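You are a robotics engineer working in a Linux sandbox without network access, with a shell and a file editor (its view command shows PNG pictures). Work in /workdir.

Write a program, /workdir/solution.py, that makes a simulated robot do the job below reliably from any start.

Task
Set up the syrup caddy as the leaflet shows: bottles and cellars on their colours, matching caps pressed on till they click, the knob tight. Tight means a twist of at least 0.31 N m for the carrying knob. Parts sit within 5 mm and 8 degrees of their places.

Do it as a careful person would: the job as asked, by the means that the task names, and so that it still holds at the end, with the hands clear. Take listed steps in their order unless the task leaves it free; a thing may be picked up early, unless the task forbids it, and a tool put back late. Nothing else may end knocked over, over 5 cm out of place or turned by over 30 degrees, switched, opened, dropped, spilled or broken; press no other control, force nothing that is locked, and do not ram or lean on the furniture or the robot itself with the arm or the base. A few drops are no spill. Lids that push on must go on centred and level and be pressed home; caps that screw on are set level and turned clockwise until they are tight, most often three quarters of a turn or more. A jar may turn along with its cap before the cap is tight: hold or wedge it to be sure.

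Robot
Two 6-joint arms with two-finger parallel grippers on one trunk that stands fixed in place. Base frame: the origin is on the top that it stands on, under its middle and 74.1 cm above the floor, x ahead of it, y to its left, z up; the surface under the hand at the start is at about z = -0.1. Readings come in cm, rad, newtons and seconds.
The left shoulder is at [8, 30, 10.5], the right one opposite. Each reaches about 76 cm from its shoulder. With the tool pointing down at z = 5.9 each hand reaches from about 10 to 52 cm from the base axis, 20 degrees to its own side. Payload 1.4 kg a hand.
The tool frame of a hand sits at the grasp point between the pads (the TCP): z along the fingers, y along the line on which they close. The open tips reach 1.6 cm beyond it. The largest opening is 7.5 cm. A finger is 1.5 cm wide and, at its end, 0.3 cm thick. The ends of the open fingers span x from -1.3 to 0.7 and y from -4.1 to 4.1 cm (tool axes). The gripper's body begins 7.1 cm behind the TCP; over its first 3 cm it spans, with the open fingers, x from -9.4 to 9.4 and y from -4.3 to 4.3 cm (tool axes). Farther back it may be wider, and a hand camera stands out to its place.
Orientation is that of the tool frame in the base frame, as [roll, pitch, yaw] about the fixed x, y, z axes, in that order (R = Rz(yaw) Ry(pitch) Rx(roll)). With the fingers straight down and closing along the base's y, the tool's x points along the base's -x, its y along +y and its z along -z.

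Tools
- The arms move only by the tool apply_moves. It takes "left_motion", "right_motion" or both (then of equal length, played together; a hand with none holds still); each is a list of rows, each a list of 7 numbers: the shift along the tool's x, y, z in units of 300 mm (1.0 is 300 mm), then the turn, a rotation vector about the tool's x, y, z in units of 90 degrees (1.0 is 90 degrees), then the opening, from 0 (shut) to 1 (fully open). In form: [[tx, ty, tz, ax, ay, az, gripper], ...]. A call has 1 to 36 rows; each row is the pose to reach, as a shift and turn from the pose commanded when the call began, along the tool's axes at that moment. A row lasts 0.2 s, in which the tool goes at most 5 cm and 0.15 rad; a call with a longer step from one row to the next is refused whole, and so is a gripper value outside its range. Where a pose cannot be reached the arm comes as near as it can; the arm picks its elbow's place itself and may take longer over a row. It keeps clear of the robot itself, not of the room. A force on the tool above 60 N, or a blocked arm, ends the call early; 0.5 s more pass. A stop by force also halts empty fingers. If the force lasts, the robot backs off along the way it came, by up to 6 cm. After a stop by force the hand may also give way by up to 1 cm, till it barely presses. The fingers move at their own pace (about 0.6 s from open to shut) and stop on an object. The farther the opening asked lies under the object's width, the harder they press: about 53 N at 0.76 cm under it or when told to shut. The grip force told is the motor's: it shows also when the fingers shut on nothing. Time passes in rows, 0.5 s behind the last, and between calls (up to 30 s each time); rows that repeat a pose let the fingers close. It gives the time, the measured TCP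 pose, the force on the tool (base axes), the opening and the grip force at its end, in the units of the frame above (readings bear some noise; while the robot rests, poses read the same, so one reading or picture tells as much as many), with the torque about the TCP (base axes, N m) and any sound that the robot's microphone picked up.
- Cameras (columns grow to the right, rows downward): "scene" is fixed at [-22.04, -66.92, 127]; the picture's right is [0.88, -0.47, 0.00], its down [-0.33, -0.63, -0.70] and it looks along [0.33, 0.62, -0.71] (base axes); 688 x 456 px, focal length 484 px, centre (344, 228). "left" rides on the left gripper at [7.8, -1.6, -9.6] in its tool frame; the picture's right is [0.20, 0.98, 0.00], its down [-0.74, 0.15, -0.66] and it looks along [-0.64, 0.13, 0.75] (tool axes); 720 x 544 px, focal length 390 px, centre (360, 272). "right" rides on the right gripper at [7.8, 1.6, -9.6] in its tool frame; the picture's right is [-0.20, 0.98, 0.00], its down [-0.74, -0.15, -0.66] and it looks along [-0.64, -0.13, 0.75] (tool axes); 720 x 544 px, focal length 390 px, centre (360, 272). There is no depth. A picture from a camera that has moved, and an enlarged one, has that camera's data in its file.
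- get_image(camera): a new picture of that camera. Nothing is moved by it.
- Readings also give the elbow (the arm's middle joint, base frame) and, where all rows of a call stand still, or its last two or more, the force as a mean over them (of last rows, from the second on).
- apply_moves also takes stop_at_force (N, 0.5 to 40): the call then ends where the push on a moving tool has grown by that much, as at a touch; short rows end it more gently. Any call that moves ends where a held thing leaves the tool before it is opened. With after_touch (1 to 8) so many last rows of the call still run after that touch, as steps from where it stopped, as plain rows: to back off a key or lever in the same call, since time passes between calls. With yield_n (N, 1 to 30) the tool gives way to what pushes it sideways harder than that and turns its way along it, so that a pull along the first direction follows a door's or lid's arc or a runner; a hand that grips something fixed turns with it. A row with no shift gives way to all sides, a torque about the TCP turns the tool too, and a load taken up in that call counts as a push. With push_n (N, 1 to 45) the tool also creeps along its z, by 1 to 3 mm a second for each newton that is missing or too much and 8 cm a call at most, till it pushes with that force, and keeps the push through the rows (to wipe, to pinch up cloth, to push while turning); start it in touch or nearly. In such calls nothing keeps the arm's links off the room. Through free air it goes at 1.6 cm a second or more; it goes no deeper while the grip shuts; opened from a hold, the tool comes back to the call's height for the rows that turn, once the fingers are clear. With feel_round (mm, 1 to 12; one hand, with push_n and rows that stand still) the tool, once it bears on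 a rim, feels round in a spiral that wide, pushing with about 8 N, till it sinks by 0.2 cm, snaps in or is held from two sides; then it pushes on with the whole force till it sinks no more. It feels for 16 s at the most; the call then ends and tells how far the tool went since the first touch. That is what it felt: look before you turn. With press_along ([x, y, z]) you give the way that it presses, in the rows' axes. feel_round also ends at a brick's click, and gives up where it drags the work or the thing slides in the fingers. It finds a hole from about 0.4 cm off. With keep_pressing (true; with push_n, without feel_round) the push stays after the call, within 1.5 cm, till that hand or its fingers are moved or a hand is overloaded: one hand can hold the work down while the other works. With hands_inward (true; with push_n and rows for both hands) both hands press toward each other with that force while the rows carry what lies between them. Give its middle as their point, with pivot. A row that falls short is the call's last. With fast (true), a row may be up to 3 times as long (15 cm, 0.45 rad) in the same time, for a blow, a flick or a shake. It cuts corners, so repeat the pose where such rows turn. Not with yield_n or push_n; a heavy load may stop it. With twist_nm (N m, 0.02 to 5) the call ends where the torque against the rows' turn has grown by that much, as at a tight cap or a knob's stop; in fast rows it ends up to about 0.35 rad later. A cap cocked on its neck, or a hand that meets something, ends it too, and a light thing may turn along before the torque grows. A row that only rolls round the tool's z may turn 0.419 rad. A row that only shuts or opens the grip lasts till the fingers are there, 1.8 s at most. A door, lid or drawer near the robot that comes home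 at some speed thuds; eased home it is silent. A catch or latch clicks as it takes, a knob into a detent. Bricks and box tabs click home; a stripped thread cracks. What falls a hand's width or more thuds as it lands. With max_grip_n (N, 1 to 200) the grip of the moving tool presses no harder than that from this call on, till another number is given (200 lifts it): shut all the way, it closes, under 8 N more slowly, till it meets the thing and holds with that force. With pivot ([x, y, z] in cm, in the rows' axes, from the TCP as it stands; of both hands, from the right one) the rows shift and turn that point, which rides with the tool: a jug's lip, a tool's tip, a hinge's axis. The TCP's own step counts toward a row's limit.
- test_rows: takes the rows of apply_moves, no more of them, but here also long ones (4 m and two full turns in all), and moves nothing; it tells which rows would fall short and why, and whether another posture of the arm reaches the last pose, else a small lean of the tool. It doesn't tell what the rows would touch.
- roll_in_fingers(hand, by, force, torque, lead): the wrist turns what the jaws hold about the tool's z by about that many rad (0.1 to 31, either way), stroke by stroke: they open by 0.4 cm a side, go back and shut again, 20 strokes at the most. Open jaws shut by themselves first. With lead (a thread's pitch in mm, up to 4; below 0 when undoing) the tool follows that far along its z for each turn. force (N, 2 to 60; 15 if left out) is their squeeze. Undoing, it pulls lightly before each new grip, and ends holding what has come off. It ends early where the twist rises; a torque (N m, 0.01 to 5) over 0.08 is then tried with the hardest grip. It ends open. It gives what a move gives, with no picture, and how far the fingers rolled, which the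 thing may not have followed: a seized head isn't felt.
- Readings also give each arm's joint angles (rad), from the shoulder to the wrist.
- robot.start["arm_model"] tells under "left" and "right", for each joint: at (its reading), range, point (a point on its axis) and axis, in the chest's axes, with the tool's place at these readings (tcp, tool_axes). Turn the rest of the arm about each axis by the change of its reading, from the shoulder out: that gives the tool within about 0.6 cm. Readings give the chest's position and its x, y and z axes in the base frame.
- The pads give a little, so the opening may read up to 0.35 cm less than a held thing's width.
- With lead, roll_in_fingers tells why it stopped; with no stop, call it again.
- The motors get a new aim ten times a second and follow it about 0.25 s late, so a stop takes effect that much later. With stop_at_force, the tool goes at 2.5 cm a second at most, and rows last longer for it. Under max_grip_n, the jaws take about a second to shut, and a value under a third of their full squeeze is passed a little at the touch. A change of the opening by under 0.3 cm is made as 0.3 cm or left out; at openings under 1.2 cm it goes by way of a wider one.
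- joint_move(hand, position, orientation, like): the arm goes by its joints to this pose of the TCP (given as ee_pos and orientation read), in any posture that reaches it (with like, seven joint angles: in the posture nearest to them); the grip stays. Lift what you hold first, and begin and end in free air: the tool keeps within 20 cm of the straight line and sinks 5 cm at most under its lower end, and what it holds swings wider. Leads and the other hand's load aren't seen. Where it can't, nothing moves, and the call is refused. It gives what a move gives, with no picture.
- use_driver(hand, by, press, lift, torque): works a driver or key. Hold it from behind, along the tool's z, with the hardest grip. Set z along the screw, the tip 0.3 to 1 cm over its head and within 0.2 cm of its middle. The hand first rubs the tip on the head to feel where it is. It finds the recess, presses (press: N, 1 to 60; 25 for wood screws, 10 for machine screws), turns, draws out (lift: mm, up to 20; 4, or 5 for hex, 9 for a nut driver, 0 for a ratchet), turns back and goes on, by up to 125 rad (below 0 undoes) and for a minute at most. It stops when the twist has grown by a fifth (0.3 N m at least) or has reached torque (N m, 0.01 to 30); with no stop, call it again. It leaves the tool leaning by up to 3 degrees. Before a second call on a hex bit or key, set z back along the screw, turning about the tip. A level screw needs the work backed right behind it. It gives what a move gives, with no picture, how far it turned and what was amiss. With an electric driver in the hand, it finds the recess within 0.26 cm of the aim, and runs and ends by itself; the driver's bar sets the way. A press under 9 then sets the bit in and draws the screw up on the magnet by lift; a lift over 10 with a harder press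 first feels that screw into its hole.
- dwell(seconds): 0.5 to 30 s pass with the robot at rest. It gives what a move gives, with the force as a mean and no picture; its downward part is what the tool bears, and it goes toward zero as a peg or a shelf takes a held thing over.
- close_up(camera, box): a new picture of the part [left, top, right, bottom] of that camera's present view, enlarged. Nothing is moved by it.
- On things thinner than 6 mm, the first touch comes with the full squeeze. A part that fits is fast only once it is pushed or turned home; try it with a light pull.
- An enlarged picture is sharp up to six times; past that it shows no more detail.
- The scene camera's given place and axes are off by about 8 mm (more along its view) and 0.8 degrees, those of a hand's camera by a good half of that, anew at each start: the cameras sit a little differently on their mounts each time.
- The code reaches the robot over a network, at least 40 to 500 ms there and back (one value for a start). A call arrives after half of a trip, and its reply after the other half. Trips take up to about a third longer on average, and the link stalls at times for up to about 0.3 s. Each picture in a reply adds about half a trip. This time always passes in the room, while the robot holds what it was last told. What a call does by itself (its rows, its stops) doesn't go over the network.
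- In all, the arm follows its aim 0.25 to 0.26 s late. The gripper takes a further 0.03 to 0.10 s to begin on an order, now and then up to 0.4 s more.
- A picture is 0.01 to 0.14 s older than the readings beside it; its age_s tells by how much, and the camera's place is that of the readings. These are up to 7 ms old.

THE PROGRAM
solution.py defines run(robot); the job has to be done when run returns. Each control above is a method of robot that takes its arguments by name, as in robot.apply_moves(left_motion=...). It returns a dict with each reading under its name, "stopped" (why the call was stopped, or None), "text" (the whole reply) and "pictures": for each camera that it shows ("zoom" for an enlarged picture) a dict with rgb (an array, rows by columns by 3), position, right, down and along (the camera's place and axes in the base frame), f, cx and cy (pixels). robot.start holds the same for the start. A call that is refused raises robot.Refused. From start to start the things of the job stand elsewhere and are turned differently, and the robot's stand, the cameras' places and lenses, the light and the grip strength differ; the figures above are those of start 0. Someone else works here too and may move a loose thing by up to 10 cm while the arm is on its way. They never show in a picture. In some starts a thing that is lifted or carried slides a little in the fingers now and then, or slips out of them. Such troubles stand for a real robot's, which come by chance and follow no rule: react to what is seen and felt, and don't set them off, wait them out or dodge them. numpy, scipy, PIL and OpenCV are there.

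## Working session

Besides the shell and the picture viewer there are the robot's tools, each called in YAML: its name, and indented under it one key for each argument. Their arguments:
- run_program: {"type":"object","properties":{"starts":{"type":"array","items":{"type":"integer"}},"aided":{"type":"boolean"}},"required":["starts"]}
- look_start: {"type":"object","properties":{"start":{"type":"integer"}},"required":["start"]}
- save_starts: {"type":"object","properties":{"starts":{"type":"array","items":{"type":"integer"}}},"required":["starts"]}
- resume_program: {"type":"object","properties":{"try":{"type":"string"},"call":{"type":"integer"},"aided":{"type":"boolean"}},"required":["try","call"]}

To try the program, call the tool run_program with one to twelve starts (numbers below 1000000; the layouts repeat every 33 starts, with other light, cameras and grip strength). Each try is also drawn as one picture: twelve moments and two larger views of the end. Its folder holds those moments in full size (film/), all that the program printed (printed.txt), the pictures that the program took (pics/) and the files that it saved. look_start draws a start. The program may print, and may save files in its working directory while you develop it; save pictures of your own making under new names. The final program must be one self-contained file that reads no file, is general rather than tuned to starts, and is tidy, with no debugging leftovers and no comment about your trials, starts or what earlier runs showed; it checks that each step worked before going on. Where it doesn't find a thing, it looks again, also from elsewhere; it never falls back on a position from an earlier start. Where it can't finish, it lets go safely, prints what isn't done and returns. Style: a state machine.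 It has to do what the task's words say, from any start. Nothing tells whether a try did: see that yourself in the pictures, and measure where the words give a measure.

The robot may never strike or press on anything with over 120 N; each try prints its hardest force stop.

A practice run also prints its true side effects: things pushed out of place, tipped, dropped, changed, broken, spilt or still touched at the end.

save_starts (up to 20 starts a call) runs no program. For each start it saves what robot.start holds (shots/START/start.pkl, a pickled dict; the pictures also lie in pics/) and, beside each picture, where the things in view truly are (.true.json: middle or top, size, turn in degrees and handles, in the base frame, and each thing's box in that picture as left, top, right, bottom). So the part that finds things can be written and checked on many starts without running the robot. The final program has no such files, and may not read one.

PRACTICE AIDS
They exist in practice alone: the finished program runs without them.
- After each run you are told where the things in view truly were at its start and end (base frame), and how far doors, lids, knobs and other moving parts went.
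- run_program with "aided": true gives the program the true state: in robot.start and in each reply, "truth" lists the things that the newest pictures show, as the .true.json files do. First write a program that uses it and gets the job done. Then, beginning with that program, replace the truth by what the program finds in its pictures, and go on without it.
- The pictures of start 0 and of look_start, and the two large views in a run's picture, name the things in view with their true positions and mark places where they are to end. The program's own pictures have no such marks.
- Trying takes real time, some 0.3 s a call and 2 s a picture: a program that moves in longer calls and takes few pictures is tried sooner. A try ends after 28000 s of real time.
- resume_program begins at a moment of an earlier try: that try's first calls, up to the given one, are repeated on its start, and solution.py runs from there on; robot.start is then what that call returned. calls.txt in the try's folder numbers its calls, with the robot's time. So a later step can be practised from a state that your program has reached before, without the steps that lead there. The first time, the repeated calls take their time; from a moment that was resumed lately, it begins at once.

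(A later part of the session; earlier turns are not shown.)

```bash
sleep 20; paste -d'\n' /tmp/o/old.txt /tmp/o/new.txt | cut -c1-200
```

```text
053:201 -0.2° -0.2° -0.1° -0.1° 0.08 0.08 0.03 0.14 -0.4° slid 1 renewed 0 q 0.865 [] 31s
053:201 -0.2° -0.1° -0.1° -0.1° 0.06 0.08 0.06 0.15 -0.3° slid 0 renewed 0 q 0.863 [] 31s
053:202 +0.6° +0.6° +1.6° +1.6° 0.02 0.03 0.01 0.06 +0.6° slid 4 renewed 0 q 0.829 [] 32s
053:202 +0.6° +0.6° +0.7° +0.7° 0.02 0.03 0.06 0.07 +0.9° slid 4 renewed 0 q 0.826 [] 33s
053:204 -0.0° -0.0° +0.1° +0.1° 0.07 0.10 0.18 0.12 -0.5° slid 1 renewed 0 q 0.839 [] 30s
053:204 -0.1° -0.0° +0.0° +0.0° 0.06 0.07 0.16 0.08 -0.1° slid 1 renewed 0 q 0.840 [] 31s
053:205 -0.4° -0.3° -0.4° -0.2° 0.10 0.16 0.12 0.05 -0.4° slid 0 renewed 0 q 0.858 [] 31s
053:205 -0.3° -0.3° -0.4° -0.3° 0.11 0.15 0.13 0.08 -0.5° slid 0 renewed 0 q 0.861 [] 32s
053:207 -0.2° -1.1° -2.2° -2.4° 0.20 0.16 0.19 0.13 -3.8° -0.4° slid 3 renewed 0 q 0.849 [] 32s
053:207 -0.2° -0.2° -0.4° -0.4° 0.17 0.13 0.17 0.12 -0.4° -0.3° slid 2 renewed 0 q 0.843 [] 33s
053:210 +0.1° +0.1° +0.1° +0.2° 0.18 0.07 0.05 0.14 +0.4° slid 0 renewed 0 q 0.845 [] 30s
053:210 +0.1° +0.1° +0.1° +0.1° 0.13 0.08 0.03 0.14 -0.1° slid 0 renewed 0 q 0.846 [] 31s
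053:212 +0.1° +0.1° -0.5° -1.7° 0.12 0.22 0.08 0.16 -0.0° slid 5 renewed 0 q 0.816 [] 30s
053:212 +0.1° +0.1° +0.0° -0.2° 0.10 0.16 0.10 0.13 +0.2° slid 3 renewed 1 q 0.811 [] 30s
053:217 -0.1° +0.0° -0.0° +0.1° 0.10 0.29 0.06 0.09 +0.6° +0.4° slid 4 renewed 1 q 0.832 [] 30s
053:217 -0.1° -0.0° +0.3° +0.1° 0.04 0.13 0.06 0.13 -0.0° +0.1° slid 5 renewed 0 q 0.838 [] 31s
053:236 -0.5° -0.5° -0.4° -0.5° 0.05 0.08 0.01 0.07 -0.1° slid 0 renewed 0 q 0.832 [] 28s
053:236 -0.5° -0.5° -0.4° -0.5° 0.07 0.15 0.02 0.08 -0.5° slid 0 renewed 0 q 0.826 [] 28s
053:242 +0.1° +0.2° +0.6° +0.4° 0.19 0.14 0.10 0.08 +0.0° slid 0 renewed 0 q 0.829 [] 27s
053:242 +0.1° +0.2° +0.3° +0.1° 0.14 0.13 0.15 0.08 +0.2° slid 2 renewed 0 q 0.830 [] 28s
053:247 +0.2° +0.2° +0.1° +0.1° 0.09 0.06 0.06 0.02 +0.2° slid 0 renewed 0 q 0.868 [] 28s
053:247 +0.2° +0.2° +0.2° +0.2° 0.08 0.06 0.08 0.04 +0.3° slid 0 renewed 0 q 0.868 [] 28s
059:232 -0.1° -5.5° -5.6° -5.6° 0.06 0.10 0.06 0.05 -0.3° slid 4 renewed 9 q 0.836 [] 27s
059:232 -0.1° -0.8° -1.0° -1.0° 0.07 0.08 0.05 0.04 -0.2° slid 5 renewed 7 q 0.837 [] 28s
059:233 -0.6° -0.4° -0.7° -0.7° 0.05 0.08 0.07 0.08 -0.6° slid 0 renewed 0 q 0.858 [] 28s
059:233 -0.6° -0.5° -0.7° -0.7° 0.02 0.09 0.09 0.09 -0.7° slid 0 renewed 0 q 0.860 [] 28s
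059:235 +0.2° +0.3° +0.1° +0.1° 0.11 0.01 0.14 0.10 +0.2° slid 0 renewed 0 q 0.809 [] 30s
059:235 +0.2° +0.2° +0.3° +0.4° 0.06 0.02 0.11 0.09 +0.3° slid 0 renewed 0 q 0.811 [] 30s
059:237 -0.0° -0.0° -0.0° -0.0° 0.18 0.13 0.25 0.13 -0.2° slid 0 renewed 1 q 0.849 [] 29s
059:237 +0.0° -0.1° -0.1° -0.1° 0.17 0.15 0.26 0.13 -0.1° slid 0 renewed 1 q 0.850 [] 30s
059:238 -0.4° -0.5° -0.4° -0.3° 0.02 0.08 0.10 0.06 -0.1° slid 1 renewed 0 q 0.836 [] 27s
059:238 -0.4° -0.5° -0.6° -0.4° 0.02 0.07 0.08 0.05 -0.5° slid 1 renewed 0 q 0.836 [] 27s
059:239 +0.2° +0.5° +0.1° +0.1° 0.11 0.09 0.10 0.08 +0.3° slid 1 renewed 0 q 0.863 [] 28s
059:239 +0.2° -0.4° -0.4° -0.4° 0.08 0.10 0.08 0.07 +0.3° slid 1 renewed 0 q 0.861 [] 29s
059:240 -0.3° -0.4° +0.2° +0.1° 0.19 0.19 0.12 0.18 -0.3° slid 2 renewed 0 q 0.814 [] 27s
059:240 -0.3° -0.3° -0.2° -0.3° 0.16 0.20 0.16 0.19 -0.3° slid 2 renewed 0 q 0.812 [] 27s
059:243 +0.0° +0.0° +1.8° +3.1° 0.44 0.42 0.43 0.14 0.03 0.09 -0.1° slid 6 renewed 0 q 0.847 [] 29s
059:243 +0.0° +0.0° +0.1° +0.5° 0.10 0.10 0.13 0.14 0.01 0.07 +0.1° slid 5 renewed 0 q 0.840 [] 31s
059:244 +0.3° -0.4° -0.4° -0.5° 0.04 0.08 0.05 0.07 -0.6° -0.6° slid 0 renewed 0 q 0.843 [] 30s
059:244 +0.3° -0.5° -0.5° -0.6° 0.03 0.06 0.08 0.08 -0.5° -0.5° slid 1 renewed 0 q 0.843 [] 30s
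059:246 +0.4° +0.5° +0.5° +0.4° 0.13 0.13 0.09 0.05 +0.2° slid 0 renewed 0 q 0.847 [] 27s
059:246 +0.4° +0.4° +0.3° +0.2° 0.12 0.16 0.12 0.06 +0.2° slid 1 renewed 0 q 0.846 [] 28s
059:248 -0.2° -0.0° -0.1° -0.1° 0.04 0.11 0.05 0.08 -0.3° slid 3 renewed 1 q 0.851 [] 27s
059:248 -0.2° -0.1° -0.1° -0.0° 0.05 0.10 0.06 0.07 -0.4° slid 3 renewed 0 q 0.850 [] 27s
059:249 -0.8° -0.8° -0.8° -0.9° 0.15 0.30 0.16 0.16 -1.0° slid 3 renewed 0 q 0.790 [] 28s
059:249 -0.8° -0.8° -0.8° -0.9° 0.10 0.19 0.05 0.14 -0.9° slid 2 renewed 1 q 0.793 [] 28s
```

```bash
cd /workdir/runs; awk '/===== pick green bottle/{f=1} /===== pick yellow bottle/{f=0} f' 059_start232/trace.txt | grep -v "settle\|review\|shot\|hover" | cut -c1-200 | head -70; echo; awk '/===== pick sign/{f=1} f' 059_start244/trace.txt | grep -v "settle\|review\|shot\|hover" | cut -c1-220
```

```text
[454|860|75] ===== pick green bottle
[454|860|76] grasp left rank 0 score -0.34 tilt 12 take -0.02 set -0.28 slide 0.0 False
[460|874|76] gripped 4.54 4.60 26.20 [-0.09 -0.09 -0.19]
[461|876|76] ===== line_up green bottle
[463|880|77] in hand (92, 0.89, array([ 0.07,  0.09, -0.08,  0.09, -0.07, -0.  ])) (91, 0.89, array([ 0.07,  0.09, -0.09,  0.02, -0.09, -0.03])) [ 27.7   8.9   5.3 -42.    2. ]
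[463|880|77] follow (184, 0.22, array([-0.04, -0.06, -0.02, -0.05,  0.04, -0.09])) (175, 0.93, array([-0.3 , -0.1 , -0.07,  0.13,  0.15, -0.22]))
[463|880|77] SLID
[466|884|78] in hand (92, 0.82, array([ 0.01, -0.  , -0.01, -0.01, -0.09,  0.  ])) (91, 0.81, array([ 0.01, -0.  , -0.01, -0.01, -0.11, -0.  ])) [ 27.3   8.6   5.1 -42.    1. ]
[466|884|78] follow (189, 1.08, array([ 0.  ,  0.02, -0.01,  0.07,  0.03,  0.01])) (195, 1.08, array([ 0.  ,  0.02, -0.01,  0.09,  0.03,  0.02]))
[466|884|78] ===== insert green bottle
[470|891|78] peck [0. 0.] [ 0.09 -0.07  0.41] [ 0.03  0.07 -0.61] [ 0.5  0.2 -0.4]
[470|891|78] to spot [-0.03  0.14]
[471|892|78] at spot [-0.05  0.02  0.53] [ 0.  -0.5 -0.2]
[472|893|78] down 0.00 [-0.01 -0.12  0.11] [0.4 0.  1.9]
[472|893|78] ===== release green bottle
[474|896|78] ===== check green bottle
[475|896|78] follow (282, 0.86, array([-0.04,  0.03,  0.03,  0.05,  0.  , -0.05])) (281, 0.88, array([-0.05,  0.03,  0.03,  0.07,  0.01, -0.06]))
[475|896|79] check (102, 0.7734204793028322, 6) [0.02 0.06 0.03] 0.80 [ 27.3   8.6   1.2 -40.    0. ] [21.26  6.    0.   -3.    0.  ]
[475|896|79] ===== next_step green bottle
[475|896|79] ===== pick blue bottle
[475|896|80] grasp left rank 0 score -0.26 tilt 8 take -0.09 set -0.13 slide 0.0 False
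[477|903|80] renewed blue bottle [-0.22 -0.15 -0.13] 0.92
[480|909|80] gripped 4.45 4.60 27.80 [-0.17 -0.12 -0.38]
[481|911|80] ===== line_up blue bottle
[483|918|81] in hand (92, 1.01, array([-0.03,  0.1 , -0.03,  0.09, -0.35,  0.02])) (92, 1.01, array([-0.03,  0.1 , -0.03,  0.07, -0.39,  0.02])) [ 15.    9.3   5.1 175.    1. ]
[483|918|81] follow (263, 0.36, array([ 0.04,  0.01, -0.01,  0.14, -0.08, -0.06])) (257, 0.64, array([ 0.29,  0.07,  0.04,  0.27, -0.18,  0.59]))
[483|918|81] SLID
[486|922|82] in hand (91, 1.01, array([-0.  , -0.  , -0.  ,  0.  , -0.06, -0.05])) (92, 0.99, array([ 0.  , -0.  , -0.01,  0.  , -0.06, -0.  ])) [ 15.5   9.5   5.  175.    0. ]
[486|922|82] follow (279, 0.29, array([-0.01, -0.02, -0.02,  0.  ,  0.04,  0.18])) (289, 0.93, array([-0.13, -0.23,  0.09, -0.17, -0.13, -0.43]))
[486|922|82] SLID
[486|922|82] ===== insert blue bottle
[490|929|82] peck [0. 0.] [0.1  0.05 0.41] [-0.01  0.09 -0.65] [-0.4 -0.4 -0.6]
[490|929|82] to spot [-0.03 -0.04]
[491|930|82] down 0.00 [-0.04  0.09  0.06] [-0.2 -0.2  3.6]
[491|930|82] ===== release blue bottle
[493|933|82] ===== check blue bottle
[494|933|83] follow (380, 0.79, array([ 0.03,  0.02,  0.02, -0.09,  0.06,  0.04])) (381, 0.82, array([ 0.03,  0.03,  0.02, -0.1 ,  0.08,  0.04]))
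[494|933|83] check (100, 0.6555555555555556, 6) [-0.09  0.11  0.01] 0.38 [ 15.4   9.5   1.2 175.    0. ] [21.26  6.    0.   -3.    0.  ]
[494|933|83] ===== next_step blue bottle
[494|933|83] ===== pick red bottle
[494|933|84] grasp left rank 0 score -0.36 tilt 8 take -0.10 set -0.23 slide 0.0 False
[499|945|84] gripped 4.54 4.60 26.00 [-0.09  0.05 -0.34]
[500|947|84] ===== line_up red bottle
[502|952|85] in hand (90, 1.09, array([-0.07,  0.1 , -0.07,  0.35, -0.43, -0.  ])) (90, 1.1, array([-0.07,  0.1 , -0.07,  0.34, -0.5 , -0.06])) [ 27.2   2.4   5.  -87.    1. ]
[502|952|85] follow (203, 0.22, array([ 0.01,  0.08, -0.04, -0.08, -0.09, -0.08])) (196, 0.75, array([-0.01,  0.29, -0.04,  0.36, -0.08, -0.88]))
[502|952|85] SLID
[505|956|86] in hand (90, 1.04, array([-0.  ,  0.  ,  0.  , -0.  , -0.02,  0.  ])) (90, 1.04, array([-0.  ,  0.  ,  0.  , -0.  , -0.04,  0.  ])) [ 27.    2.5   5.3 -87.    0. ]
[505|956|86] follow (191, 0.93, array([-0.02, -0.03, -0.03,  0.01, -0.04, -0.11])) (191, 0.94, array([-0.03, -0.03, -0.03,  0.  , -0.03, -0.13]))
[505|956|86] ===== insert red bottle
[508|962|86] peck [0. 0.] [ 0.01 -0.01  0.34] [ 0.05 -0.02 -0.62] [ 0.5 -0.6  0.9]
[508|962|86] to spot [0.09 0.17]
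[511|966|86] at spot [-0.03 -0.12  0.27] [ 0.8 -1.2 -0.4]
[512|967|86] down 0.00 [-0.09 -0.15  0.19] [ 0.   0.4 -0.3]
[512|967|86] ===== release red bottle
[514|970|86] ===== check red bottle
[515|970|87] follow (303, 0.73, array([0.03, 0.01, 0.01, 0.11, 0.03, 0.35])) (304, 0.76, array([0.03, 0.01, 0.  , 0.1 , 0.03, 0.64]))
[515|970|87] check (102, 0.9041394335511982, 6) [0.07 0.01 0.01] 0.60 [ 27.    2.6   1.2 -87.    0. ] [21.26  6.    0.   -3.    0.  ]
[515|970|87] ===== next_step red bottle

[624|1157|116] ===== pick sign
[624|1157|116] grasp right rank 0 score -0.39 tilt 12 take -0.12 set -0.24 slide 0.0 False
[631|1173|117] gripped 0.34 0.40 28.90 [-0.08 -0.04  0.05]
[632|1175|117] ===== line_up sign
[634|1179|117] in hand (39, 0.92, array([-0.06, -0.02, -0.01,  0.16,  0.33,  0.2 ])) (38, 0.92, array([-0.05, -0.01, -0.02,  0.13,  0.29, -0.07])) [  39.4   -3.9    2.8 -102.     1. ]
[634|1179|118] follow (592, 0.48, array([-0.11, -0.01,  0.04,  0.26,  0.17, -0.3 ])) (594, 0.5, array([-0.14, -0.01,  0.05,  0.3 ,  0.31, -0.24]))
[637|1183|118] in hand (38, 0.95, array([-0.03,  0.  ,  0.02, -0.04,  0.08, -0.2 ])) (42, 0.9, array([ 0.04, -0.02,  0.53, -1.48,  8.36,  0.52])) [  39.5   -3.6    2.7 -102.     0. ]
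[637|1183|119] follow (570, 0.82, array([-0.06,  0.02,  0.08, -0.14,  0.1 , -0.12])) (571, 0.81, array([-0.06,  0.02,  0.08, -0.15,  0.12, -0.14]))
[637|1183|119] ===== insert sign
[637|1183|119] corner -1 0.04 1.68
[641|1191|119] peck [-0.08 -0.36] [-0.03  0.15  0.6 ] [-0.04  0.14 -0.05] [0.1 2.1 5.9]
[645|1198|119] peck [-0.13 -0.32] [-0.14  0.12  0.14] [-0.08  0.   -0.03] [2.1 0.9 3. ]
[649|1204|119] peck [-0.07 -0.45] [-0.11  0.09  0.12] [ 0.04  0.16 -0.02] [2.9 1.6 3.3]
[652|1209|119] peck [-0.01 -0.27] [-0.01  0.02  0.31] [-0.02  0.07 -0.05] [0.  0.7 5.1]
[656|1215|119] peck [-0.21 -0.38] [-0.16  0.05  0.24] [-0.03  0.15 -0.03] [1.9 0.6 3.7]
[660|1222|119] peck [ 0.04 -0.44] [-0.11 -0.11  0.19] [-0.02  0.13 -0.07] [0.2 0.3 5. ]
[664|1228|119] peck [-0.12 -0.21] [-0.02  0.01  0.18] [-0.11  0.09 -0.05] [0.5 0.9 3.9]
[668|1234|119] peck [-0.16 -0.51] [-0.11 -0.02  0.07] [-0.01  0.03 -0.06] [2.5 0.9 3.7]
[668|1234|119] TROUBLE insert the sign does not go in [  39.6   -3.8    1.8 -102.     7. ]
[668|1234|119] ===== recover sign
[669|1236|119] ===== survey sign
[669|1236|119] memory 320.76
[669|1236|119] ===== line_up sign
[671|1238|120] in hand (39, 0.95, array([-0.01, -0.01,  0.01,  0.01,  0.25,  0.2 ])) (41, 0.95, array([ 0.01, -0.03,  0.31, -0.9 ,  5.07,  0.6 ])) [  39.4   -4.     3.1 -102.     0. ]
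[671|1238|120] follow (612, 0.81, array([-0.06, -0.07,  0.02, -0.04,  0.01,  0.06])) (610, 0.83, array([-0.07, -0.07,  0.02, -0.06,  0.02,  0.06]))
[673|1241|121] in hand (39, 0.9, array([-0.01, -0.  ,  0.01,  0.  ,  0.14,  0.04])) (41, 0.93, array([ 0.04, -0.02,  0.39, -1.24,  6.4 ,  0.5 ])) [  39.5   -3.5    2.6 -102.     0. ]
[673|1241|121] follow (568, 0.85, array([ 0.  ,  0.06,  0.04, -0.09,  0.08, -0.15])) (568, 0.84, array([ 0.  ,  0.06,  0.04, -0.08,  0.09, -0.16]))
[673|1241|122] ===== insert sign
[673|1241|122] corner -1 0.28 1.68
[676|1248|122] peck [-0.08 -0.36] [-0.04 -0.02  0.23] [-0.03  0.15 -0.03] [0.  0.  2.9]
[678|1251|122] peck [-0.13 -0.32] [0.01 0.01 0.23] [ 0.02  0.11 -0.57] [-0.1 -0.8 -0.5]
[679|1254|122] stood [-0.08  0.21 -0.86] [-1.9 -1.9 -1.7]
[679|1254|122] to spot [0. 0.]
[680|1255|122] down 0.00 [0.03 0.13 0.11] [ 0.6  0.1 -0.1]
[680|1255|122] ===== release sign
[682|1258|122] ===== check sign
[683|1258|122] follow (638, 0.86, array([-0.09, -0.12,  0.02,  0.01, -0.04,  0.16])) (638, 0.86, array([-0.09, -0.12,  0.02,  0.  , -0.02,  0.17]))
[683|1258|123] check (81, 0.7777777777777778, 0) [-0.09 -0.03  0.01] 0.04 [  39.7   -3.6    0.4 -102.     0. ] [  32.22   -2.03   -0.8  -102.      0.  ]
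[685|1262|123] follow (431, 0.74, array([ 0.  ,  0.06,  0.  , -0.06,  0.06,  0.  ])) (431, 0.73, array([ 0.01,  0.07,  0.01, -0.07,  0.07, -0.  ]))
[685|1262|124] check (81, 0.9382716049382716, 8) [-0.08  0.01 -0.  ] 0.06 [  39.7   -3.6    0.4 -102.     0. ] [  32.22   -2.03   -0.8  -102.      0.  ]
[685|1262|124] ===== next_step sign
[685|1262|124] ===== finish None
[687|1269|124] ===== report None
[687|1269|124] memory 320.76
```

```bash
cd /workdir/dev; python build.py final; awk 'length>120' ../solution.py; python build.py dev; cp -r /workdir/dev /tmp/dev_backup_12
```

```text
2436 lines
2578 lines
```

run_program:
  starts: [264,265,267,269,273,274,275,276,278,280,282,283]
  aided: true

```text
start 264: the program ran to its end; ended at 1245 s after 661 calls; force stops 0; side effects: none; picture: runs/060_start264/film.png
truly, at the start (base frame, cm): syrup caddy base middle [25.6, 1.6, 7.2], turned 27.0 degrees; maple syrup bottle middle [45.4, 19.2, 5.1], turned -89.0 degrees; cherry syrup bottle middle [45.1, 33.2, 5.1], turned -89.0 degrees; blueberry syrup bottle middle [45.2, 26.2, 5.1], turned -89.0 degrees; apple syrup bottle middle [38.9, 29.5, 5.1], turned -89.0 degrees; small salt cellar middle [25.0, 35.2, 4.0], turned -60.0 degrees; small pepper cellar middle [38.5, 35.6, 4.0], turned -45.0 degrees; guide plate middle [43.3, -23.8, 2.8], turned -86.0 degrees; short spacer middle [27.5, -21.6, 1.6], turned -152.0 degrees; long spacer middle [29.2, -15.9, 3.4], turned -150.0 degrees; hotcake sign middle [26.4, -29.6, 4.1], turned -86.0 degrees; yellow pour cap middle [33.1, 32.9, 2.0], turned -89.0 degrees; red pour cap middle [33.4, 18.9, 2.0], turned -89.0 degrees; blue pour cap middle [25.3, 24.9, 2.0], turned 60.0 degrees; green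 pour cap middle [24.7, 18.2, 2.0], turned 149.0 degrees; carrying knob middle [32.5, -31.1, 2.3], turned -86.0 degrees
truly, at the end (base frame, cm): syrup caddy base middle [23.9, 1.6, 7.2], turned 25.0 degrees; maple syrup bottle middle [20.0, -4.4, 5.9], turned 176.0 degrees; cherry syrup bottle middle [30.8, 0.7, 5.9], turned -64.0 degrees; blueberry syrup bottle middle [17.5, 1.1, 5.9], turned -176.0 degrees; apple syrup bottle middle [28.2, 6.0, 5.9], turned -27.0 degrees; small salt cellar middle [26.2, -2.8, 4.8], turned -110.0 degrees; small pepper cellar middle [22.7, 4.5, 4.8], turned -176.0 degrees; guide plate middle [24.3, 0.9, 5.3], turned 25.0 degrees; long spacer middle [24.3, 0.9, 10.0], turned -147.0 degrees; hotcake sign middle [21.0, 7.8, 4.9], turned 25.0 degrees; yellow pour cap middle [20.0, -4.4, 11.2], turned 170.0 degrees; red pour cap middle [30.8, 0.7, 11.2], turned -79.0 degrees; blue pour cap middle [17.5, 1.1, 11.2], turned 70.0 degrees; green pour cap middle [28.2, 6.0, 11.2], turned -66.0 degrees; carrying knob middle [24.3, 0.8, 15.0], turned -17.0 degrees; teal t-shirt middle [29.9, -48.3, 2.1], its own corners (two of the hem, then the upper outer ends) [[27.5, -43.4, 0.2], [30.5, -48.7, 0.1], [23.8, -51.8, 0.0], [41.3, -43.7, 0.1]], the middle of its top edge [33.6, -52.8, 0.1], 22% lying open
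The knob is tight: 0.54 N m.
The caddy is set up.

start 265: the simulator could not run this start; take another

start 267: the program ran to its end; ended at 1121 s after 633 calls; force stops 0; side effects: none; picture: runs/060_start267/film.png
truly, at the start (base frame, cm): syrup caddy base middle [32.2, -0.9, 6.4], turned 86.0 degrees; maple syrup bottle middle [44.1, 14.4, 4.3], turned -98.0 degrees; cherry syrup bottle middle [46.0, 28.3, 4.3], turned -98.0 degrees; blueberry syrup bottle middle [45.1, 21.3, 4.3], turned -98.0 degrees; apple syrup bottle middle [39.3, 25.6, 4.3], turned -98.0 degrees; small salt cellar middle [26.7, 27.8, 3.2], turned -98.0 degrees; small pepper cellar middle [25.8, 15.0, 3.2], turned -165.0 degrees; guide plate middle [36.5, -26.9, 2.0], turned -98.0 degrees; short spacer middle [18.4, -22.7, 0.8], turned 68.0 degrees; long spacer middle [24.1, -17.2, 2.6], turned 112.0 degrees; hotcake sign middle [18.8, -29.0, 3.3], turned -98.0 degrees; yellow pour cap middle [34.1, 29.8, 1.2], turned -98.0 degrees; red pour cap middle [24.6, 21.5, 1.2], turned -71.0 degrees; blue pour cap middle [33.2, 22.9, 1.2], turned -98.0 degrees; green pour cap middle [38.6, 18.1, 1.2], turned -98.0 degrees; carrying knob middle [23.1, -29.8, 1.5], turned -88.0 degrees
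truly, at the end (base frame, cm): syrup caddy base middle [32.2, -0.9, 6.4], turned 85.0 degrees; maple syrup bottle middle [35.6, -7.0, 5.1], turned -116.0 degrees; cherry syrup bottle middle [36.3, 4.9, 5.1], turned 4.0 degrees; blueberry syrup bottle middle [29.7, -6.6, 5.1], turned 111.0 degrees; apple syrup bottle middle [30.4, 5.4, 5.1], turned -152.0 degrees; small salt cellar middle [37.0, -1.2, 4.0], turned -63.0 degrees; small pepper cellar middle [28.9, -0.7, 4.0], turned 82.0 degrees; guide plate middle [33.0, -1.0, 4.5], turned -94.0 degrees; long spacer middle [32.9, -1.0, 9.2], turned 159.0 degrees; hotcake sign middle [25.3, -0.3, 4.1], turned -95.0 degrees; yellow pour cap middle [35.6, -7.0, 10.4], turned -79.0 degrees; red pour cap middle [36.3, 4.9, 10.4], turned -30.0 degrees; blue pour cap middle [29.7, -6.6, 10.4], turned -176.0 degrees; green pour cap middle [30.4, 5.4, 10.4], turned -152.0 degrees; carrying knob middle [33.0, -1.0, 14.2], turned -6.0 degrees; teal t-shirt middle [18.4, -49.8, 1.3], its own corners (two of the hem, then the upper outer ends) [[16.8, -44.5, -0.6], [19.0, -50.3, -0.7], [11.9, -52.2, -0.8], [30.4, -47.0, -0.7]], the middle of its top edge [21.3, -54.8, -0.7], 22% lying open
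The knob is tight: 0.54 N m.
The caddy is set up.

start 269: the program ran to its end; ended at 1343 s after 659 calls; force stops 0; side effects: none; picture: runs/060_start269/film.png
truly, at the start (base frame, cm): syrup caddy base middle [21.0, 12.6, 6.5], turned -173.0 degrees; maple syrup bottle middle [35.8, 31.8, 4.4], turned -76.0 degrees; cherry syrup bottle middle [32.3, 45.4, 4.4], turned -76.0 degrees; blueberry syrup bottle middle [34.0, 38.6, 4.4], turned -76.0 degrees; apple syrup bottle middle [27.1, 40.4, 4.4], turned -76.0 degrees; small salt cellar middle [14.3, 34.2, 3.3], turned 89.0 degrees; small pepper cellar middle [22.7, 29.7, 3.3], turned 41.0 degrees; guide plate middle [39.7, -4.3, 2.1], turned -79.0 degrees; short spacer middle [26.9, -6.9, 0.9], turned 54.0 degrees; long spacer middle [29.8, -12.5, 2.7], turned -159.0 degrees; hotcake sign middle [28.3, -19.2, 3.4], turned -76.0 degrees; yellow pour cap middle [18.5, 44.1, 1.3], turned 134.0 degrees; red pour cap middle [16.9, 24.7, 1.3], turned -73.0 degrees; green pour cap middle [19.7, 37.0, 1.3], turned -54.0 degrees; carrying knob middle [34.1, -21.5, 1.6], turned 26.0 degrees; red napkin middle [13.4, 61.2, 0.7], its own corners [[9.1, 63.0, -0.7], [7.4, 53.7, 0.6], [15.1, 46.8, -0.6], [22.6, 71.6, -0.7]], 37% lying open
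truly, at the end (base frame, cm): syrup caddy base middle [15.9, 4.8, 6.5], turned -174.0 degrees; maple syrup bottle middle [21.5, 9.1, 5.2], turned -25.0 degrees; cherry syrup bottle middle [9.6, 8.3, 5.2], turned 94.0 degrees; blueberry syrup bottle middle [21.9, 3.1, 5.2], turned -168.0 degrees; apple syrup bottle middle [10.1, 2.2, 5.2], turned 147.0 degrees; small salt cellar middle [15.5, 9.5, 4.1], turned 80.0 degrees; small pepper cellar middle [16.1, 1.7, 4.1], turned -22.0 degrees; guide plate middle [15.8, 5.6, 4.6], turned 5.0 degrees; long spacer middle [15.8, 5.6, 9.3], turned -99.0 degrees; hotcake sign middle [16.7, -2.1, 4.2], turned 6.0 degrees; yellow pour cap middle [21.5, 9.1, 10.5], turned 101.0 degrees; red pour cap middle [9.6, 8.3, 10.5], turned -173.0 degrees; blue pour cap middle [21.9, 3.1, 10.5], turned -179.0 degrees; green pour cap middle [10.1, 2.2, 10.5], turned 146.0 degrees; carrying knob middle [15.8, 5.6, 14.3], turned 97.0 degrees; teal t-shirt middle [35.9, -37.5, 1.4], its own corners (two of the hem, then the upper outer ends) [[32.4, -33.2, -0.5], [36.6, -37.7, -0.6], [30.7, -42.2, -0.7], [46.0, -30.4, -0.6]], the middle of its top edge [40.4, -41.0, -0.6], 22% lying open
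The knob is tight: 0.51 N m.
The caddy is set up.

start 273: the program ran to its end; ended at 1117 s after 628 calls; force stops 0; side effects: none; picture: runs/060_start273/film.png
truly, at the start (base frame, cm): syrup caddy base middle [29.5, 5.3, 6.3], turned -85.0 degrees; maple syrup bottle middle [44.5, 23.5, 4.2], turned -85.0 degrees; cherry syrup bottle middle [43.4, 37.5, 4.2], turned -85.0 degrees; blueberry syrup bottle middle [46.2, 31.5, 4.2], turned 9.0 degrees; apple syrup bottle middle [37.0, 38.0, 4.2], turned -79.0 degrees; small salt cellar middle [23.1, 37.7, 3.1], turned 117.0 degrees; small pepper cellar middle [30.1, 30.2, 3.1], turned -98.0 degrees; guide plate middle [45.7, -18.5, 1.9], turned -85.0 degrees; long spacer middle [34.4, -19.5, 2.5], turned -85.0 degrees; hotcake sign middle [28.8, -24.4, 3.2], turned -85.0 degrees; yellow pour cap middle [31.4, 36.5, 1.1], turned -85.0 degrees; red pour cap middle [32.5, 22.5, 1.1], turned -85.0 degrees; blue pour cap middle [24.5, 19.7, 1.1], turned 74.0 degrees; green pour cap middle [38.3, 26.0, 1.1], turned -85.0 degrees; carrying knob middle [35.6, -24.6, 1.4], turned 144.0 degrees; grey drying tray middle [35.0, 29.7, -0.4], turned -85.0 degrees
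truly, at the end (base frame, cm): syrup caddy base middle [29.6, 5.3, 6.3], turned -85.0 degrees; maple syrup bottle middle [25.4, 10.8, 5.0], turned -116.0 degrees; cherry syrup bottle middle [26.1, -0.9, 5.0], turned 167.0 degrees; blueberry syrup bottle middle [31.4, 11.3, 5.0], turned 119.0 degrees; apple syrup bottle middle [32.2, -0.4, 5.0], turned -127.0 degrees; small salt cellar middle [24.7, 4.9, 3.9], turned -51.0 degrees; small pepper cellar middle [32.6, 5.5, 3.9], turned -56.0 degrees; guide plate middle [28.7, 5.2, 4.4], turned -85.0 degrees; long spacer middle [28.7, 5.2, 9.1], turned -80.0 degrees; hotcake sign middle [36.5, 6.0, 4.0], turned -85.0 degrees; yellow pour cap middle [25.4, 10.8, 10.3], turned -156.0 degrees; red pour cap middle [26.1, -0.9, 10.3], turned 144.0 degrees; blue pour cap middle [31.4, 11.3, 10.3], turned 109.0 degrees; green pour cap middle [32.2, -0.4, 10.3], turned -133.0 degrees; carrying knob middle [28.8, 5.2, 14.1], turned -157.0 degrees; teal t-shirt middle [33.0, -44.8, 1.2], its own corners (two of the hem, then the upper outer ends) [[30.2, -40.0, -0.7], [33.6, -45.2, -0.8], [27.1, -48.6, -0.9], [44.1, -39.5, -0.8]], the middle of its top edge [36.8, -49.1, -0.8], 22% lying open
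The knob is tight: 0.51 N m.
The caddy is set up.

start 274: the program ran to its end; ended at 1207 s after 666 calls; force stops 0; side effects: none; picture: runs/060_start274/film.png
truly, at the start (base frame, cm): syrup caddy base middle [26.3, 2.9, 6.3], turned -171.0 degrees; maple syrup bottle middle [42.8, 20.4, 4.3], turned -88.0 degrees; cherry syrup bottle middle [42.2, 34.4, 4.3], turned -88.0 degrees; blueberry syrup bottle middle [42.5, 27.4, 4.3], turned -88.0 degrees; apple syrup bottle middle [36.1, 30.7, 4.3], turned -88.0 degrees; small salt cellar middle [23.3, 30.7, 3.2], turned -88.0 degrees; small pepper cellar middle [22.8, 25.2, 3.2], turned 131.0 degrees; guide plate middle [43.0, -19.6, 2.0], turned -89.0 degrees; long spacer middle [26.9, -14.0, 2.5], turned -5.0 degrees; hotcake sign middle [25.8, -24.6, 3.2], turned -89.0 degrees; yellow pour cap middle [30.2, 34.0, 1.1], turned -88.0 degrees; red pour cap middle [30.8, 20.0, 1.1], turned -88.0 degrees; blue pour cap middle [29.9, 27.8, 1.1], turned -86.0 degrees; green pour cap middle [36.8, 18.2, 1.1], turned -70.0 degrees; carrying knob middle [31.9, -26.4, 1.4], turned -89.0 degrees; grey drying tray middle [33.5, 27.1, -0.4], turned -88.0 degrees
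truly, at the end (base frame, cm): syrup caddy base middle [26.3, 2.9, 6.3], turned -171.0 degrees; maple syrup bottle middle [31.5, 7.8, 5.1], turned -26.0 degrees; cherry syrup bottle middle [19.7, 5.8, 5.1], turned -132.0 degrees; blueberry syrup bottle middle [32.6, 1.6, 5.1], turned 5.0 degrees; apple syrup bottle middle [20.8, 0.0, 5.1], turned 153.0 degrees; small salt cellar middle [25.4, 7.8, 4.0], turned 176.0 degrees; small pepper cellar middle [26.7, -0.2, 4.0], turned 140.0 degrees; guide plate middle [26.2, 3.7, 4.5], turned 9.0 degrees; long spacer middle [26.1, 3.6, 9.1], turned -27.0 degrees; yellow pour cap middle [31.5, 7.8, 10.3], turned -19.0 degrees; red pour cap middle [19.7, 5.8, 10.3], turned -154.0 degrees; blue pour cap middle [32.6, 1.6, 10.3], turned -129.0 degrees; green pour cap middle [20.8, 0.0, 10.3], turned -76.0 degrees; carrying knob middle [26.2, 3.7, 14.1], turned -24.0 degrees; teal t-shirt middle [30.6, -46.9, 1.3], its own corners (two of the hem, then the upper outer ends) [[28.0, -42.0, -0.6], [31.3, -47.3, -0.7], [24.7, -50.6, -0.8], [41.8, -41.8, -0.8]], the middle of its top edge [34.4, -51.2, -0.7], 22% lying open; red napkin middle [26.8, 54.2, 0.5], its own corners [[22.9, 56.8, -0.9], [19.6, 48.0, 0.4], [25.9, 39.8, -0.7], [37.9, 62.7, -0.9]], 37% lying open
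The knob is tight: 0.55 N m.
The caddy is set up.

start 275: the program ran to its end; ended at 1500 s after 746 calls; force stops 0; side effects: none; picture: runs/060_start275/film.png
truly, at the start (base frame, cm): syrup caddy base middle [30.1, 7.7, 6.9], turned -89.0 degrees; maple syrup bottle middle [45.2, 24.4, 4.9], turned -87.0 degrees; cherry syrup bottle middle [45.8, 39.8, 4.9], turned 137.0 degrees; blueberry syrup bottle middle [47.0, 32.0, 4.9], turned 6.0 degrees; apple syrup bottle middle [38.3, 34.5, 4.9], turned -87.0 degrees; small salt cellar middle [25.6, 34.3, 3.8], turned -87.0 degrees; small pepper cellar middle [24.7, 24.4, 3.8], turned 8.0 degrees; guide plate middle [45.1, -19.1, 2.6], turned -87.0 degrees; short spacer middle [34.1, -21.4, 1.4], turned -146.0 degrees; long spacer middle [26.8, -14.5, 3.1], turned -99.0 degrees; hotcake sign middle [28.1, -24.6, 3.8], turned -87.0 degrees; yellow pour cap middle [25.2, 39.5, 1.7], turned 120.0 degrees; red pour cap middle [33.2, 23.7, 1.7], turned -87.0 degrees; blue pour cap middle [32.8, 30.7, 1.7], turned -87.0 degrees; green pour cap middle [39.0, 27.0, 1.7], turned -87.0 degrees; carrying knob middle [33.6, -12.1, 2.0], turned 88.0 degrees
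truly, at the end (base frame, cm): syrup caddy base middle [29.8, 7.4, 6.9], turned -91.0 degrees; maple syrup bottle middle [25.8, 13.3, 5.7], turned -124.0 degrees; cherry syrup bottle middle [25.8, 1.3, 5.7], turned -157.0 degrees; blueberry syrup bottle middle [32.1, 13.3, 5.7], turned -159.0 degrees; apple syrup bottle middle [31.9, 1.4, 5.7], turned -146.0 degrees; small salt cellar middle [24.9, 7.6, 4.6], turned 104.0 degrees; small pepper cellar middle [32.9, 7.4, 4.6], turned 60.0 degrees; guide plate middle [29.0, 7.4, 5.1], turned -91.0 degrees; long spacer middle [28.9, 7.4, 9.7], turned -40.0 degrees; hotcake sign middle [36.7, 7.4, 4.6], turned 89.0 degrees; yellow pour cap middle [25.8, 13.3, 10.9], turned -73.0 degrees; red pour cap middle [25.8, 1.3, 10.9], turned 17.0 degrees; blue pour cap middle [32.1, 13.3, 10.9], turned -65.0 degrees; green pour cap middle [31.9, 1.4, 10.9], turned -117.0 degrees; carrying knob middle [28.9, 7.4, 14.7], turned 110.0 degrees; teal t-shirt middle [31.9, -43.6, 1.9], its own corners (two of the hem, then the upper outer ends) [[29.3, -38.7, 0.0], [32.5, -44.0, -0.2], [25.9, -47.2, -0.2], [43.2, -38.6, -0.2]], the middle of its top edge [35.7, -48.0, -0.1], 22% lying open
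The knob is tight: 0.60 N m.
insert: something is in the left hand's way
The caddy is set up.

start 276: the program ran to its end; ended at 1311 s after 671 calls; force stops 0; side effects: none; picture: runs/060_start276/film.png
truly, at the start (base frame, cm): syrup caddy base middle [30.6, 4.5, 7.2], turned -90.0 degrees; maple syrup bottle middle [48.2, 21.4, 5.1], turned -92.0 degrees; cherry syrup bottle middle [48.7, 35.4, 5.1], turned -92.0 degrees; blueberry syrup bottle middle [48.5, 28.4, 5.1], turned -92.0 degrees; apple syrup bottle middle [28.0, 24.8, 5.1], turned -137.0 degrees; small salt cellar middle [31.0, 31.1, 4.0], turned -76.0 degrees; small pepper cellar middle [28.5, 37.7, 4.0], turned 67.0 degrees; guide plate middle [44.6, -20.5, 2.8], turned -92.0 degrees; short spacer middle [28.9, -14.1, 1.6], turned -176.0 degrees; long spacer middle [26.6, -18.3, 3.4], turned -17.0 degrees; hotcake sign middle [27.2, -24.5, 4.1], turned -92.0 degrees; yellow pour cap middle [36.7, 35.8, 2.0], turned -92.0 degrees; red pour cap middle [34.9, 22.6, 2.0], turned 39.0 degrees; blue pour cap middle [36.5, 28.8, 2.0], turned -92.0 degrees; green pour cap middle [42.3, 24.6, 2.0], turned -92.0 degrees; carrying knob middle [33.1, -26.7, 2.3], turned -92.0 degrees
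truly, at the end (base frame, cm): syrup caddy base middle [30.7, 4.4, 7.2], turned -90.0 degrees; maple syrup bottle middle [26.7, 10.4, 5.9], turned -123.0 degrees; cherry syrup bottle middle [26.7, -1.5, 5.9], turned -150.0 degrees; blueberry syrup bottle middle [33.0, 10.4, 5.9], turned -63.0 degrees; apple syrup bottle middle [32.8, -1.4, 5.9], turned -153.0 degrees; small salt cellar middle [25.8, 4.7, 4.8], turned 125.0 degrees; small pepper cellar middle [33.7, 4.3, 4.8], turned 88.0 degrees; guide plate middle [29.8, 4.5, 5.3], turned -92.0 degrees; long spacer middle [29.8, 4.5, 10.0], turned -40.0 degrees; hotcake sign middle [37.5, 4.3, 4.9], turned -90.0 degrees; yellow pour cap middle [26.7, 10.4, 11.2], turned 14.0 degrees; red pour cap middle [26.7, -1.5, 11.2], turned -15.0 degrees; blue pour cap middle [33.0, 10.4, 11.2], turned -56.0 degrees; green pour cap middle [32.8, -1.4, 11.2], turned -138.0 degrees; carrying knob middle [29.8, 4.5, 15.0], turned -39.0 degrees; teal t-shirt middle [29.0, -45.2, 2.1], its own corners (two of the hem, then the upper outer ends) [[26.8, -40.1, 0.2], [29.6, -45.6, 0.1], [22.7, -48.3, 0.0], [40.6, -41.2, 0.1]], the middle of its top edge [32.3, -49.9, 0.1], 22% lying open
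The knob is tight: 0.67 N m.
pick: stopped in row 7 (left hand): the held thing left the tool; the commanded pose is now the measured one
The caddy is set up.

start 278: the program ran to its end; ended at 1327 s after 687 calls; force stops 0; side effects: none; picture: runs/060_start278/film.png
truly, at the start (base frame, cm): syrup caddy base middle [41.4, -1.1, 6.3], turned 97.0 degrees; maple syrup bottle middle [47.8, 16.2, 4.3], turned -94.0 degrees; cherry syrup bottle middle [48.8, 30.2, 4.3], turned -94.0 degrees; blueberry syrup bottle middle [48.3, 23.2, 4.3], turned -94.0 degrees; apple syrup bottle middle [42.2, 27.1, 4.3], turned -94.0 degrees; small salt cellar middle [30.8, 27.4, 3.2], turned -161.0 degrees; small pepper cellar middle [30.9, 22.2, 3.2], turned 80.0 degrees; guide plate middle [42.8, -25.5, 2.0], turned -94.0 degrees; short spacer middle [28.9, -18.1, 0.8], turned 35.0 degrees; hotcake sign middle [25.2, -28.8, 3.2], turned -94.0 degrees; yellow pour cap middle [36.8, 31.0, 1.1], turned -94.0 degrees; red pour cap middle [31.6, 15.4, 1.1], turned -92.0 degrees; blue pour cap middle [36.3, 24.0, 1.1], turned -94.0 degrees; green pour cap middle [42.0, 19.6, 1.1], turned -94.0 degrees; carrying knob middle [29.5, -34.3, 1.4], turned 140.0 degrees; grey drying tray middle [39.3, 23.8, -0.4], turned -94.0 degrees
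truly, at the end (base frame, cm): syrup caddy base middle [41.6, -1.3, 6.3], turned 96.0 degrees; maple syrup bottle middle [46.0, -6.8, 5.1], turned -42.0 degrees; cherry syrup bottle middle [44.9, 5.2, 5.1], turned -175.0 degrees; blueberry syrup bottle middle [39.8, -7.6, 5.1], turned -72.0 degrees; apple syrup bottle middle [38.6, 4.5, 5.1], turned -148.0 degrees; small salt cellar middle [46.2, -0.8, 4.0], turned 163.0 degrees; small pepper cellar middle [38.3, -1.5, 4.0], turned -17.0 degrees; guide plate middle [42.4, -1.2, 4.4], turned -84.0 degrees; long spacer middle [42.3, -1.2, 9.1], turned -87.0 degrees; hotcake sign middle [34.8, -1.9, 4.0], turned -85.0 degrees; yellow pour cap middle [46.0, -6.8, 10.3], turned -81.0 degrees; red pour cap middle [44.9, 5.2, 10.3], turned -49.0 degrees; blue pour cap middle [39.8, -7.6, 10.3], turned -178.0 degrees; green pour cap middle [38.6, 4.5, 10.3], turned -141.0 degrees; carrying knob middle [42.4, -1.2, 14.1], turned -156.0 degrees; teal t-shirt middle [26.3, -49.6, 1.2], its own corners (two of the hem, then the upper outer ends) [[24.3, -44.4, -0.6], [26.8, -50.1, -0.8], [19.9, -52.5, -0.8], [38.0, -46.0, -0.8]], the middle of its top edge [29.5, -54.4, -0.8], 22% lying open
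line_up: the white cellar cannot reach its seat as it is held
The knob is tight: 0.52 N m.
The caddy is set up.

start 280: the program ran to its end; ended at 1270 s after 681 calls; force stops 0; side effects: none; picture: runs/060_start280/film.png
truly, at the start (base frame, cm): syrup caddy base middle [26.4, 8.1, 7.2], turned 8.0 degrees; maple syrup bottle middle [42.0, 27.7, 5.2], turned -79.0 degrees; cherry syrup bottle middle [39.3, 41.5, 5.2], turned -79.0 degrees; blueberry syrup bottle middle [40.6, 34.6, 5.2], turned -79.0 degrees; apple syrup bottle middle [29.3, 40.5, 5.2], turned -152.0 degrees; small salt cellar middle [21.2, 34.8, 4.1], turned -79.0 degrees; small pepper cellar middle [24.1, 28.4, 4.1], turned -165.0 degrees; guide plate middle [45.8, -9.8, 2.9], turned -81.0 degrees; short spacer middle [32.4, -12.9, 1.7], turned -135.0 degrees; long spacer middle [37.4, -18.0, 3.4], turned -78.0 degrees; hotcake sign middle [32.5, -23.7, 4.1], turned -78.0 degrees; yellow pour cap middle [22.2, 40.2, 2.0], turned 121.0 degrees; red pour cap middle [29.7, 23.2, 2.0], turned 170.0 degrees; blue pour cap middle [28.9, 32.2, 2.0], turned -79.0 degrees; green pour cap middle [34.5, 33.7, 2.0], turned 107.0 degrees; carrying knob middle [42.0, -25.1, 2.3], turned -132.0 degrees
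truly, at the end (base frame, cm): syrup caddy base middle [26.0, 8.1, 7.2], turned 6.0 degrees; maple syrup bottle middle [20.4, 3.7, 6.0], turned 152.0 degrees; cherry syrup bottle middle [32.4, 5.1, 6.0], turned 114.0 degrees; blueberry syrup bottle middle [19.9, 9.8, 6.0], turned 19.0 degrees; apple syrup bottle middle [31.9, 10.9, 6.0], turned 172.0 degrees; small salt cellar middle [26.6, 3.3, 4.9], turned -102.0 degrees; small pepper cellar middle [25.7, 11.4, 4.9], turned 104.0 degrees; guide plate middle [26.1, 7.3, 5.4], turned 6.0 degrees; long spacer middle [26.2, 7.3, 10.0], turned -17.0 degrees; hotcake sign middle [25.2, 14.9, 4.9], turned -174.0 degrees; yellow pour cap middle [20.4, 3.7, 11.2], turned -105.0 degrees; red pour cap middle [32.4, 5.1, 11.2], turned -138.0 degrees; blue pour cap middle [19.9, 9.8, 11.2], turned -116.0 degrees; green pour cap middle [31.9, 10.9, 11.2], turned 93.0 degrees; carrying knob middle [26.1, 7.2, 15.0], turned -17.0 degrees; red napkin middle [21.2, 58.2, 1.4], its own corners [[17.0, 60.3, 0.0], [14.8, 51.0, 1.3], [22.2, 43.8, 0.1], [30.9, 68.1, 0.0]], 37% lying open
The knob is tight: 0.51 N m.
The caddy is set up.

start 282: the program ran to its end; ended at 1364 s after 753 calls; force stops 0; side effects: none; picture: runs/060_start282/film.png
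truly, at the start (base frame, cm): syrup caddy base middle [23.0, -23.2, 7.1], turned -113.0 degrees; maple syrup bottle middle [44.7, -10.9, 5.0], turned -103.0 degrees; cherry syrup bottle middle [47.9, 2.7, 5.0], turned -103.0 degrees; blueberry syrup bottle middle [46.3, -4.1, 5.0], turned -103.0 degrees; apple syrup bottle middle [40.9, 0.7, 5.0], turned -103.0 degrees; small salt cellar middle [29.5, 6.2, 3.9], turned 31.0 degrees; small pepper cellar middle [28.7, -3.3, 3.9], turned -136.0 degrees; guide plate middle [32.8, -50.7, 2.7], turned -104.0 degrees; short spacer middle [23.3, -42.6, 1.5], turned 11.0 degrees; long spacer middle [18.0, -56.3, 3.3], turned -151.0 degrees; hotcake sign middle [14.9, -50.9, 4.0], turned -104.0 degrees; yellow pour cap middle [36.2, 5.4, 1.9], turned -103.0 degrees; red pour cap middle [33.0, -8.2, 1.9], turned -103.0 degrees; blue pour cap middle [34.6, -1.4, 1.9], turned -103.0 degrees; green pour cap middle [39.5, -6.6, 1.9], turned -103.0 degrees; carrying knob middle [17.2, -40.8, 2.2], turned 138.0 degrees
truly, at the end (base frame, cm): syrup caddy base middle [21.1, -23.1, 7.1], turned -122.0 degrees; maple syrup bottle middle [21.2, -15.9, 5.8], turned -120.0 degrees; cherry syrup bottle middle [14.8, -25.9, 5.8], turned -139.0 degrees; blueberry syrup bottle middle [26.2, -19.3, 5.8], turned -141.0 degrees; apple syrup bottle middle [19.6, -29.4, 5.8], turned -62.0 degrees; small salt cellar middle [17.1, -20.6, 4.7], turned -32.0 degrees; small pepper cellar middle [23.6, -24.8, 4.7], turned 95.0 degrees; guide plate middle [20.4, -22.7, 5.2], turned -122.0 degrees; long spacer middle [20.2, -22.6, 9.9], turned -80.0 degrees; hotcake sign middle [26.9, -26.7, 4.8], turned 58.0 degrees; yellow pour cap middle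 [21.2, -15.9, 11.1], turned -69.0 degrees; red pour cap middle [14.8, -25.9, 11.1], turned -124.0 degrees; green pour cap middle [19.6, -29.4, 11.1], turned 171.0 degrees; carrying knob middle [20.4, -22.7, 14.9], turned -126.0 degrees; brown drying tray middle [26.2, -49.1, 0.6], turned -104.0 degrees; red napkin middle [39.4, 25.4, 1.3], its own corners [[36.5, 29.1, -0.1], [30.6, 21.6, 1.2], [34.2, 11.9, 0.0], [52.5, 30.2, -0.1]], 37% lying open
The knob is tight: 0.60 N m.
insert: the green bottle does not go in
insert: the green bottle does not go in
The caddy is set up.

start 283: the program ran to its end; ended at 1203 s after 662 calls; force stops 0; side effects: none; picture: runs/060_start283/film.png
truly, at the start (base frame, cm): syrup caddy base middle [36.6, -2.2, 6.4], turned 178.0 degrees; maple syrup bottle middle [48.3, 14.2, 4.3], turned -96.0 degrees; cherry syrup bottle middle [49.8, 28.2, 4.3], turned -96.0 degrees; blueberry syrup bottle middle [49.1, 21.2, 4.3], turned -96.0 degrees; apple syrup bottle middle [43.2, 25.3, 4.3], turned -96.0 degrees; small salt cellar middle [30.0, 24.6, 3.2], turned 92.0 degrees; small pepper cellar middle [28.6, 15.5, 3.2], turned 29.0 degrees; guide plate middle [41.7, -27.3, 2.0], turned -96.0 degrees; short spacer middle [30.2, -22.3, 0.8], turned -110.0 degrees; long spacer middle [24.6, -22.7, 2.6], turned 112.0 degrees; hotcake sign middle [24.0, -29.9, 3.3], turned -96.0 degrees; yellow pour cap middle [36.4, 30.6, 1.2], turned 165.0 degrees; red pour cap middle [39.4, 13.0, 1.2], turned 79.0 degrees; blue pour cap middle [37.1, 22.5, 1.2], turned -96.0 degrees; green pour cap middle [42.7, 17.9, 1.2], turned -96.0 degrees; carrying knob middle [27.7, -33.4, 1.5], turned 173.0 degrees
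truly, at the end (base frame, cm): syrup caddy base middle [36.6, -2.3, 6.4], turned 178.0 degrees; maple syrup bottle middle [42.9, 1.4, 5.1], turned 174.0 degrees; cherry syrup bottle middle [31.0, 1.8, 5.1], turned -137.0 degrees; blueberry syrup bottle middle [42.5, -4.8, 5.1], turned -46.0 degrees; apple syrup bottle middle [30.7, -4.1, 5.1], turned 141.0 degrees; small salt cellar middle [36.8, 2.5, 4.0], turned 21.0 degrees; small pepper cellar middle [36.5, -5.3, 4.0], turned 50.0 degrees; guide plate middle [36.7, -1.4, 4.5], turned -3.0 degrees; long spacer middle [36.6, -1.4, 9.1], turned 64.0 degrees; yellow pour cap middle [42.9, 1.4, 10.4], turned -146.0 degrees; red pour cap middle [31.0, 1.8, 10.4], turned 123.0 degrees; blue pour cap middle [42.5, -4.8, 10.4], turned -119.0 degrees; green pour cap middle [30.7, -4.1, 10.4], turned 95.0 degrees; carrying knob middle [36.7, -1.5, 14.1], turned -109.0 degrees; teal t-shirt middle [24.3, -50.8, 1.3], its own corners (two of the hem, then the upper outer ends) [[22.5, -45.5, -0.6], [24.9, -51.2, -0.7], [17.8, -53.4, -0.8], [36.2, -47.6, -0.7]], the middle of its top edge [27.3, -55.7, -0.7], 22% lying open; red napkin middle [37.6, 49.6, 0.5], its own corners [[34.2, 52.8, -0.8], [29.4, 44.6, 0.4], [34.2, 35.5, -0.7], [49.9, 56.1, -0.8]], 37% lying open
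The knob is tight: 0.50 N m.
The caddy is set up.
```

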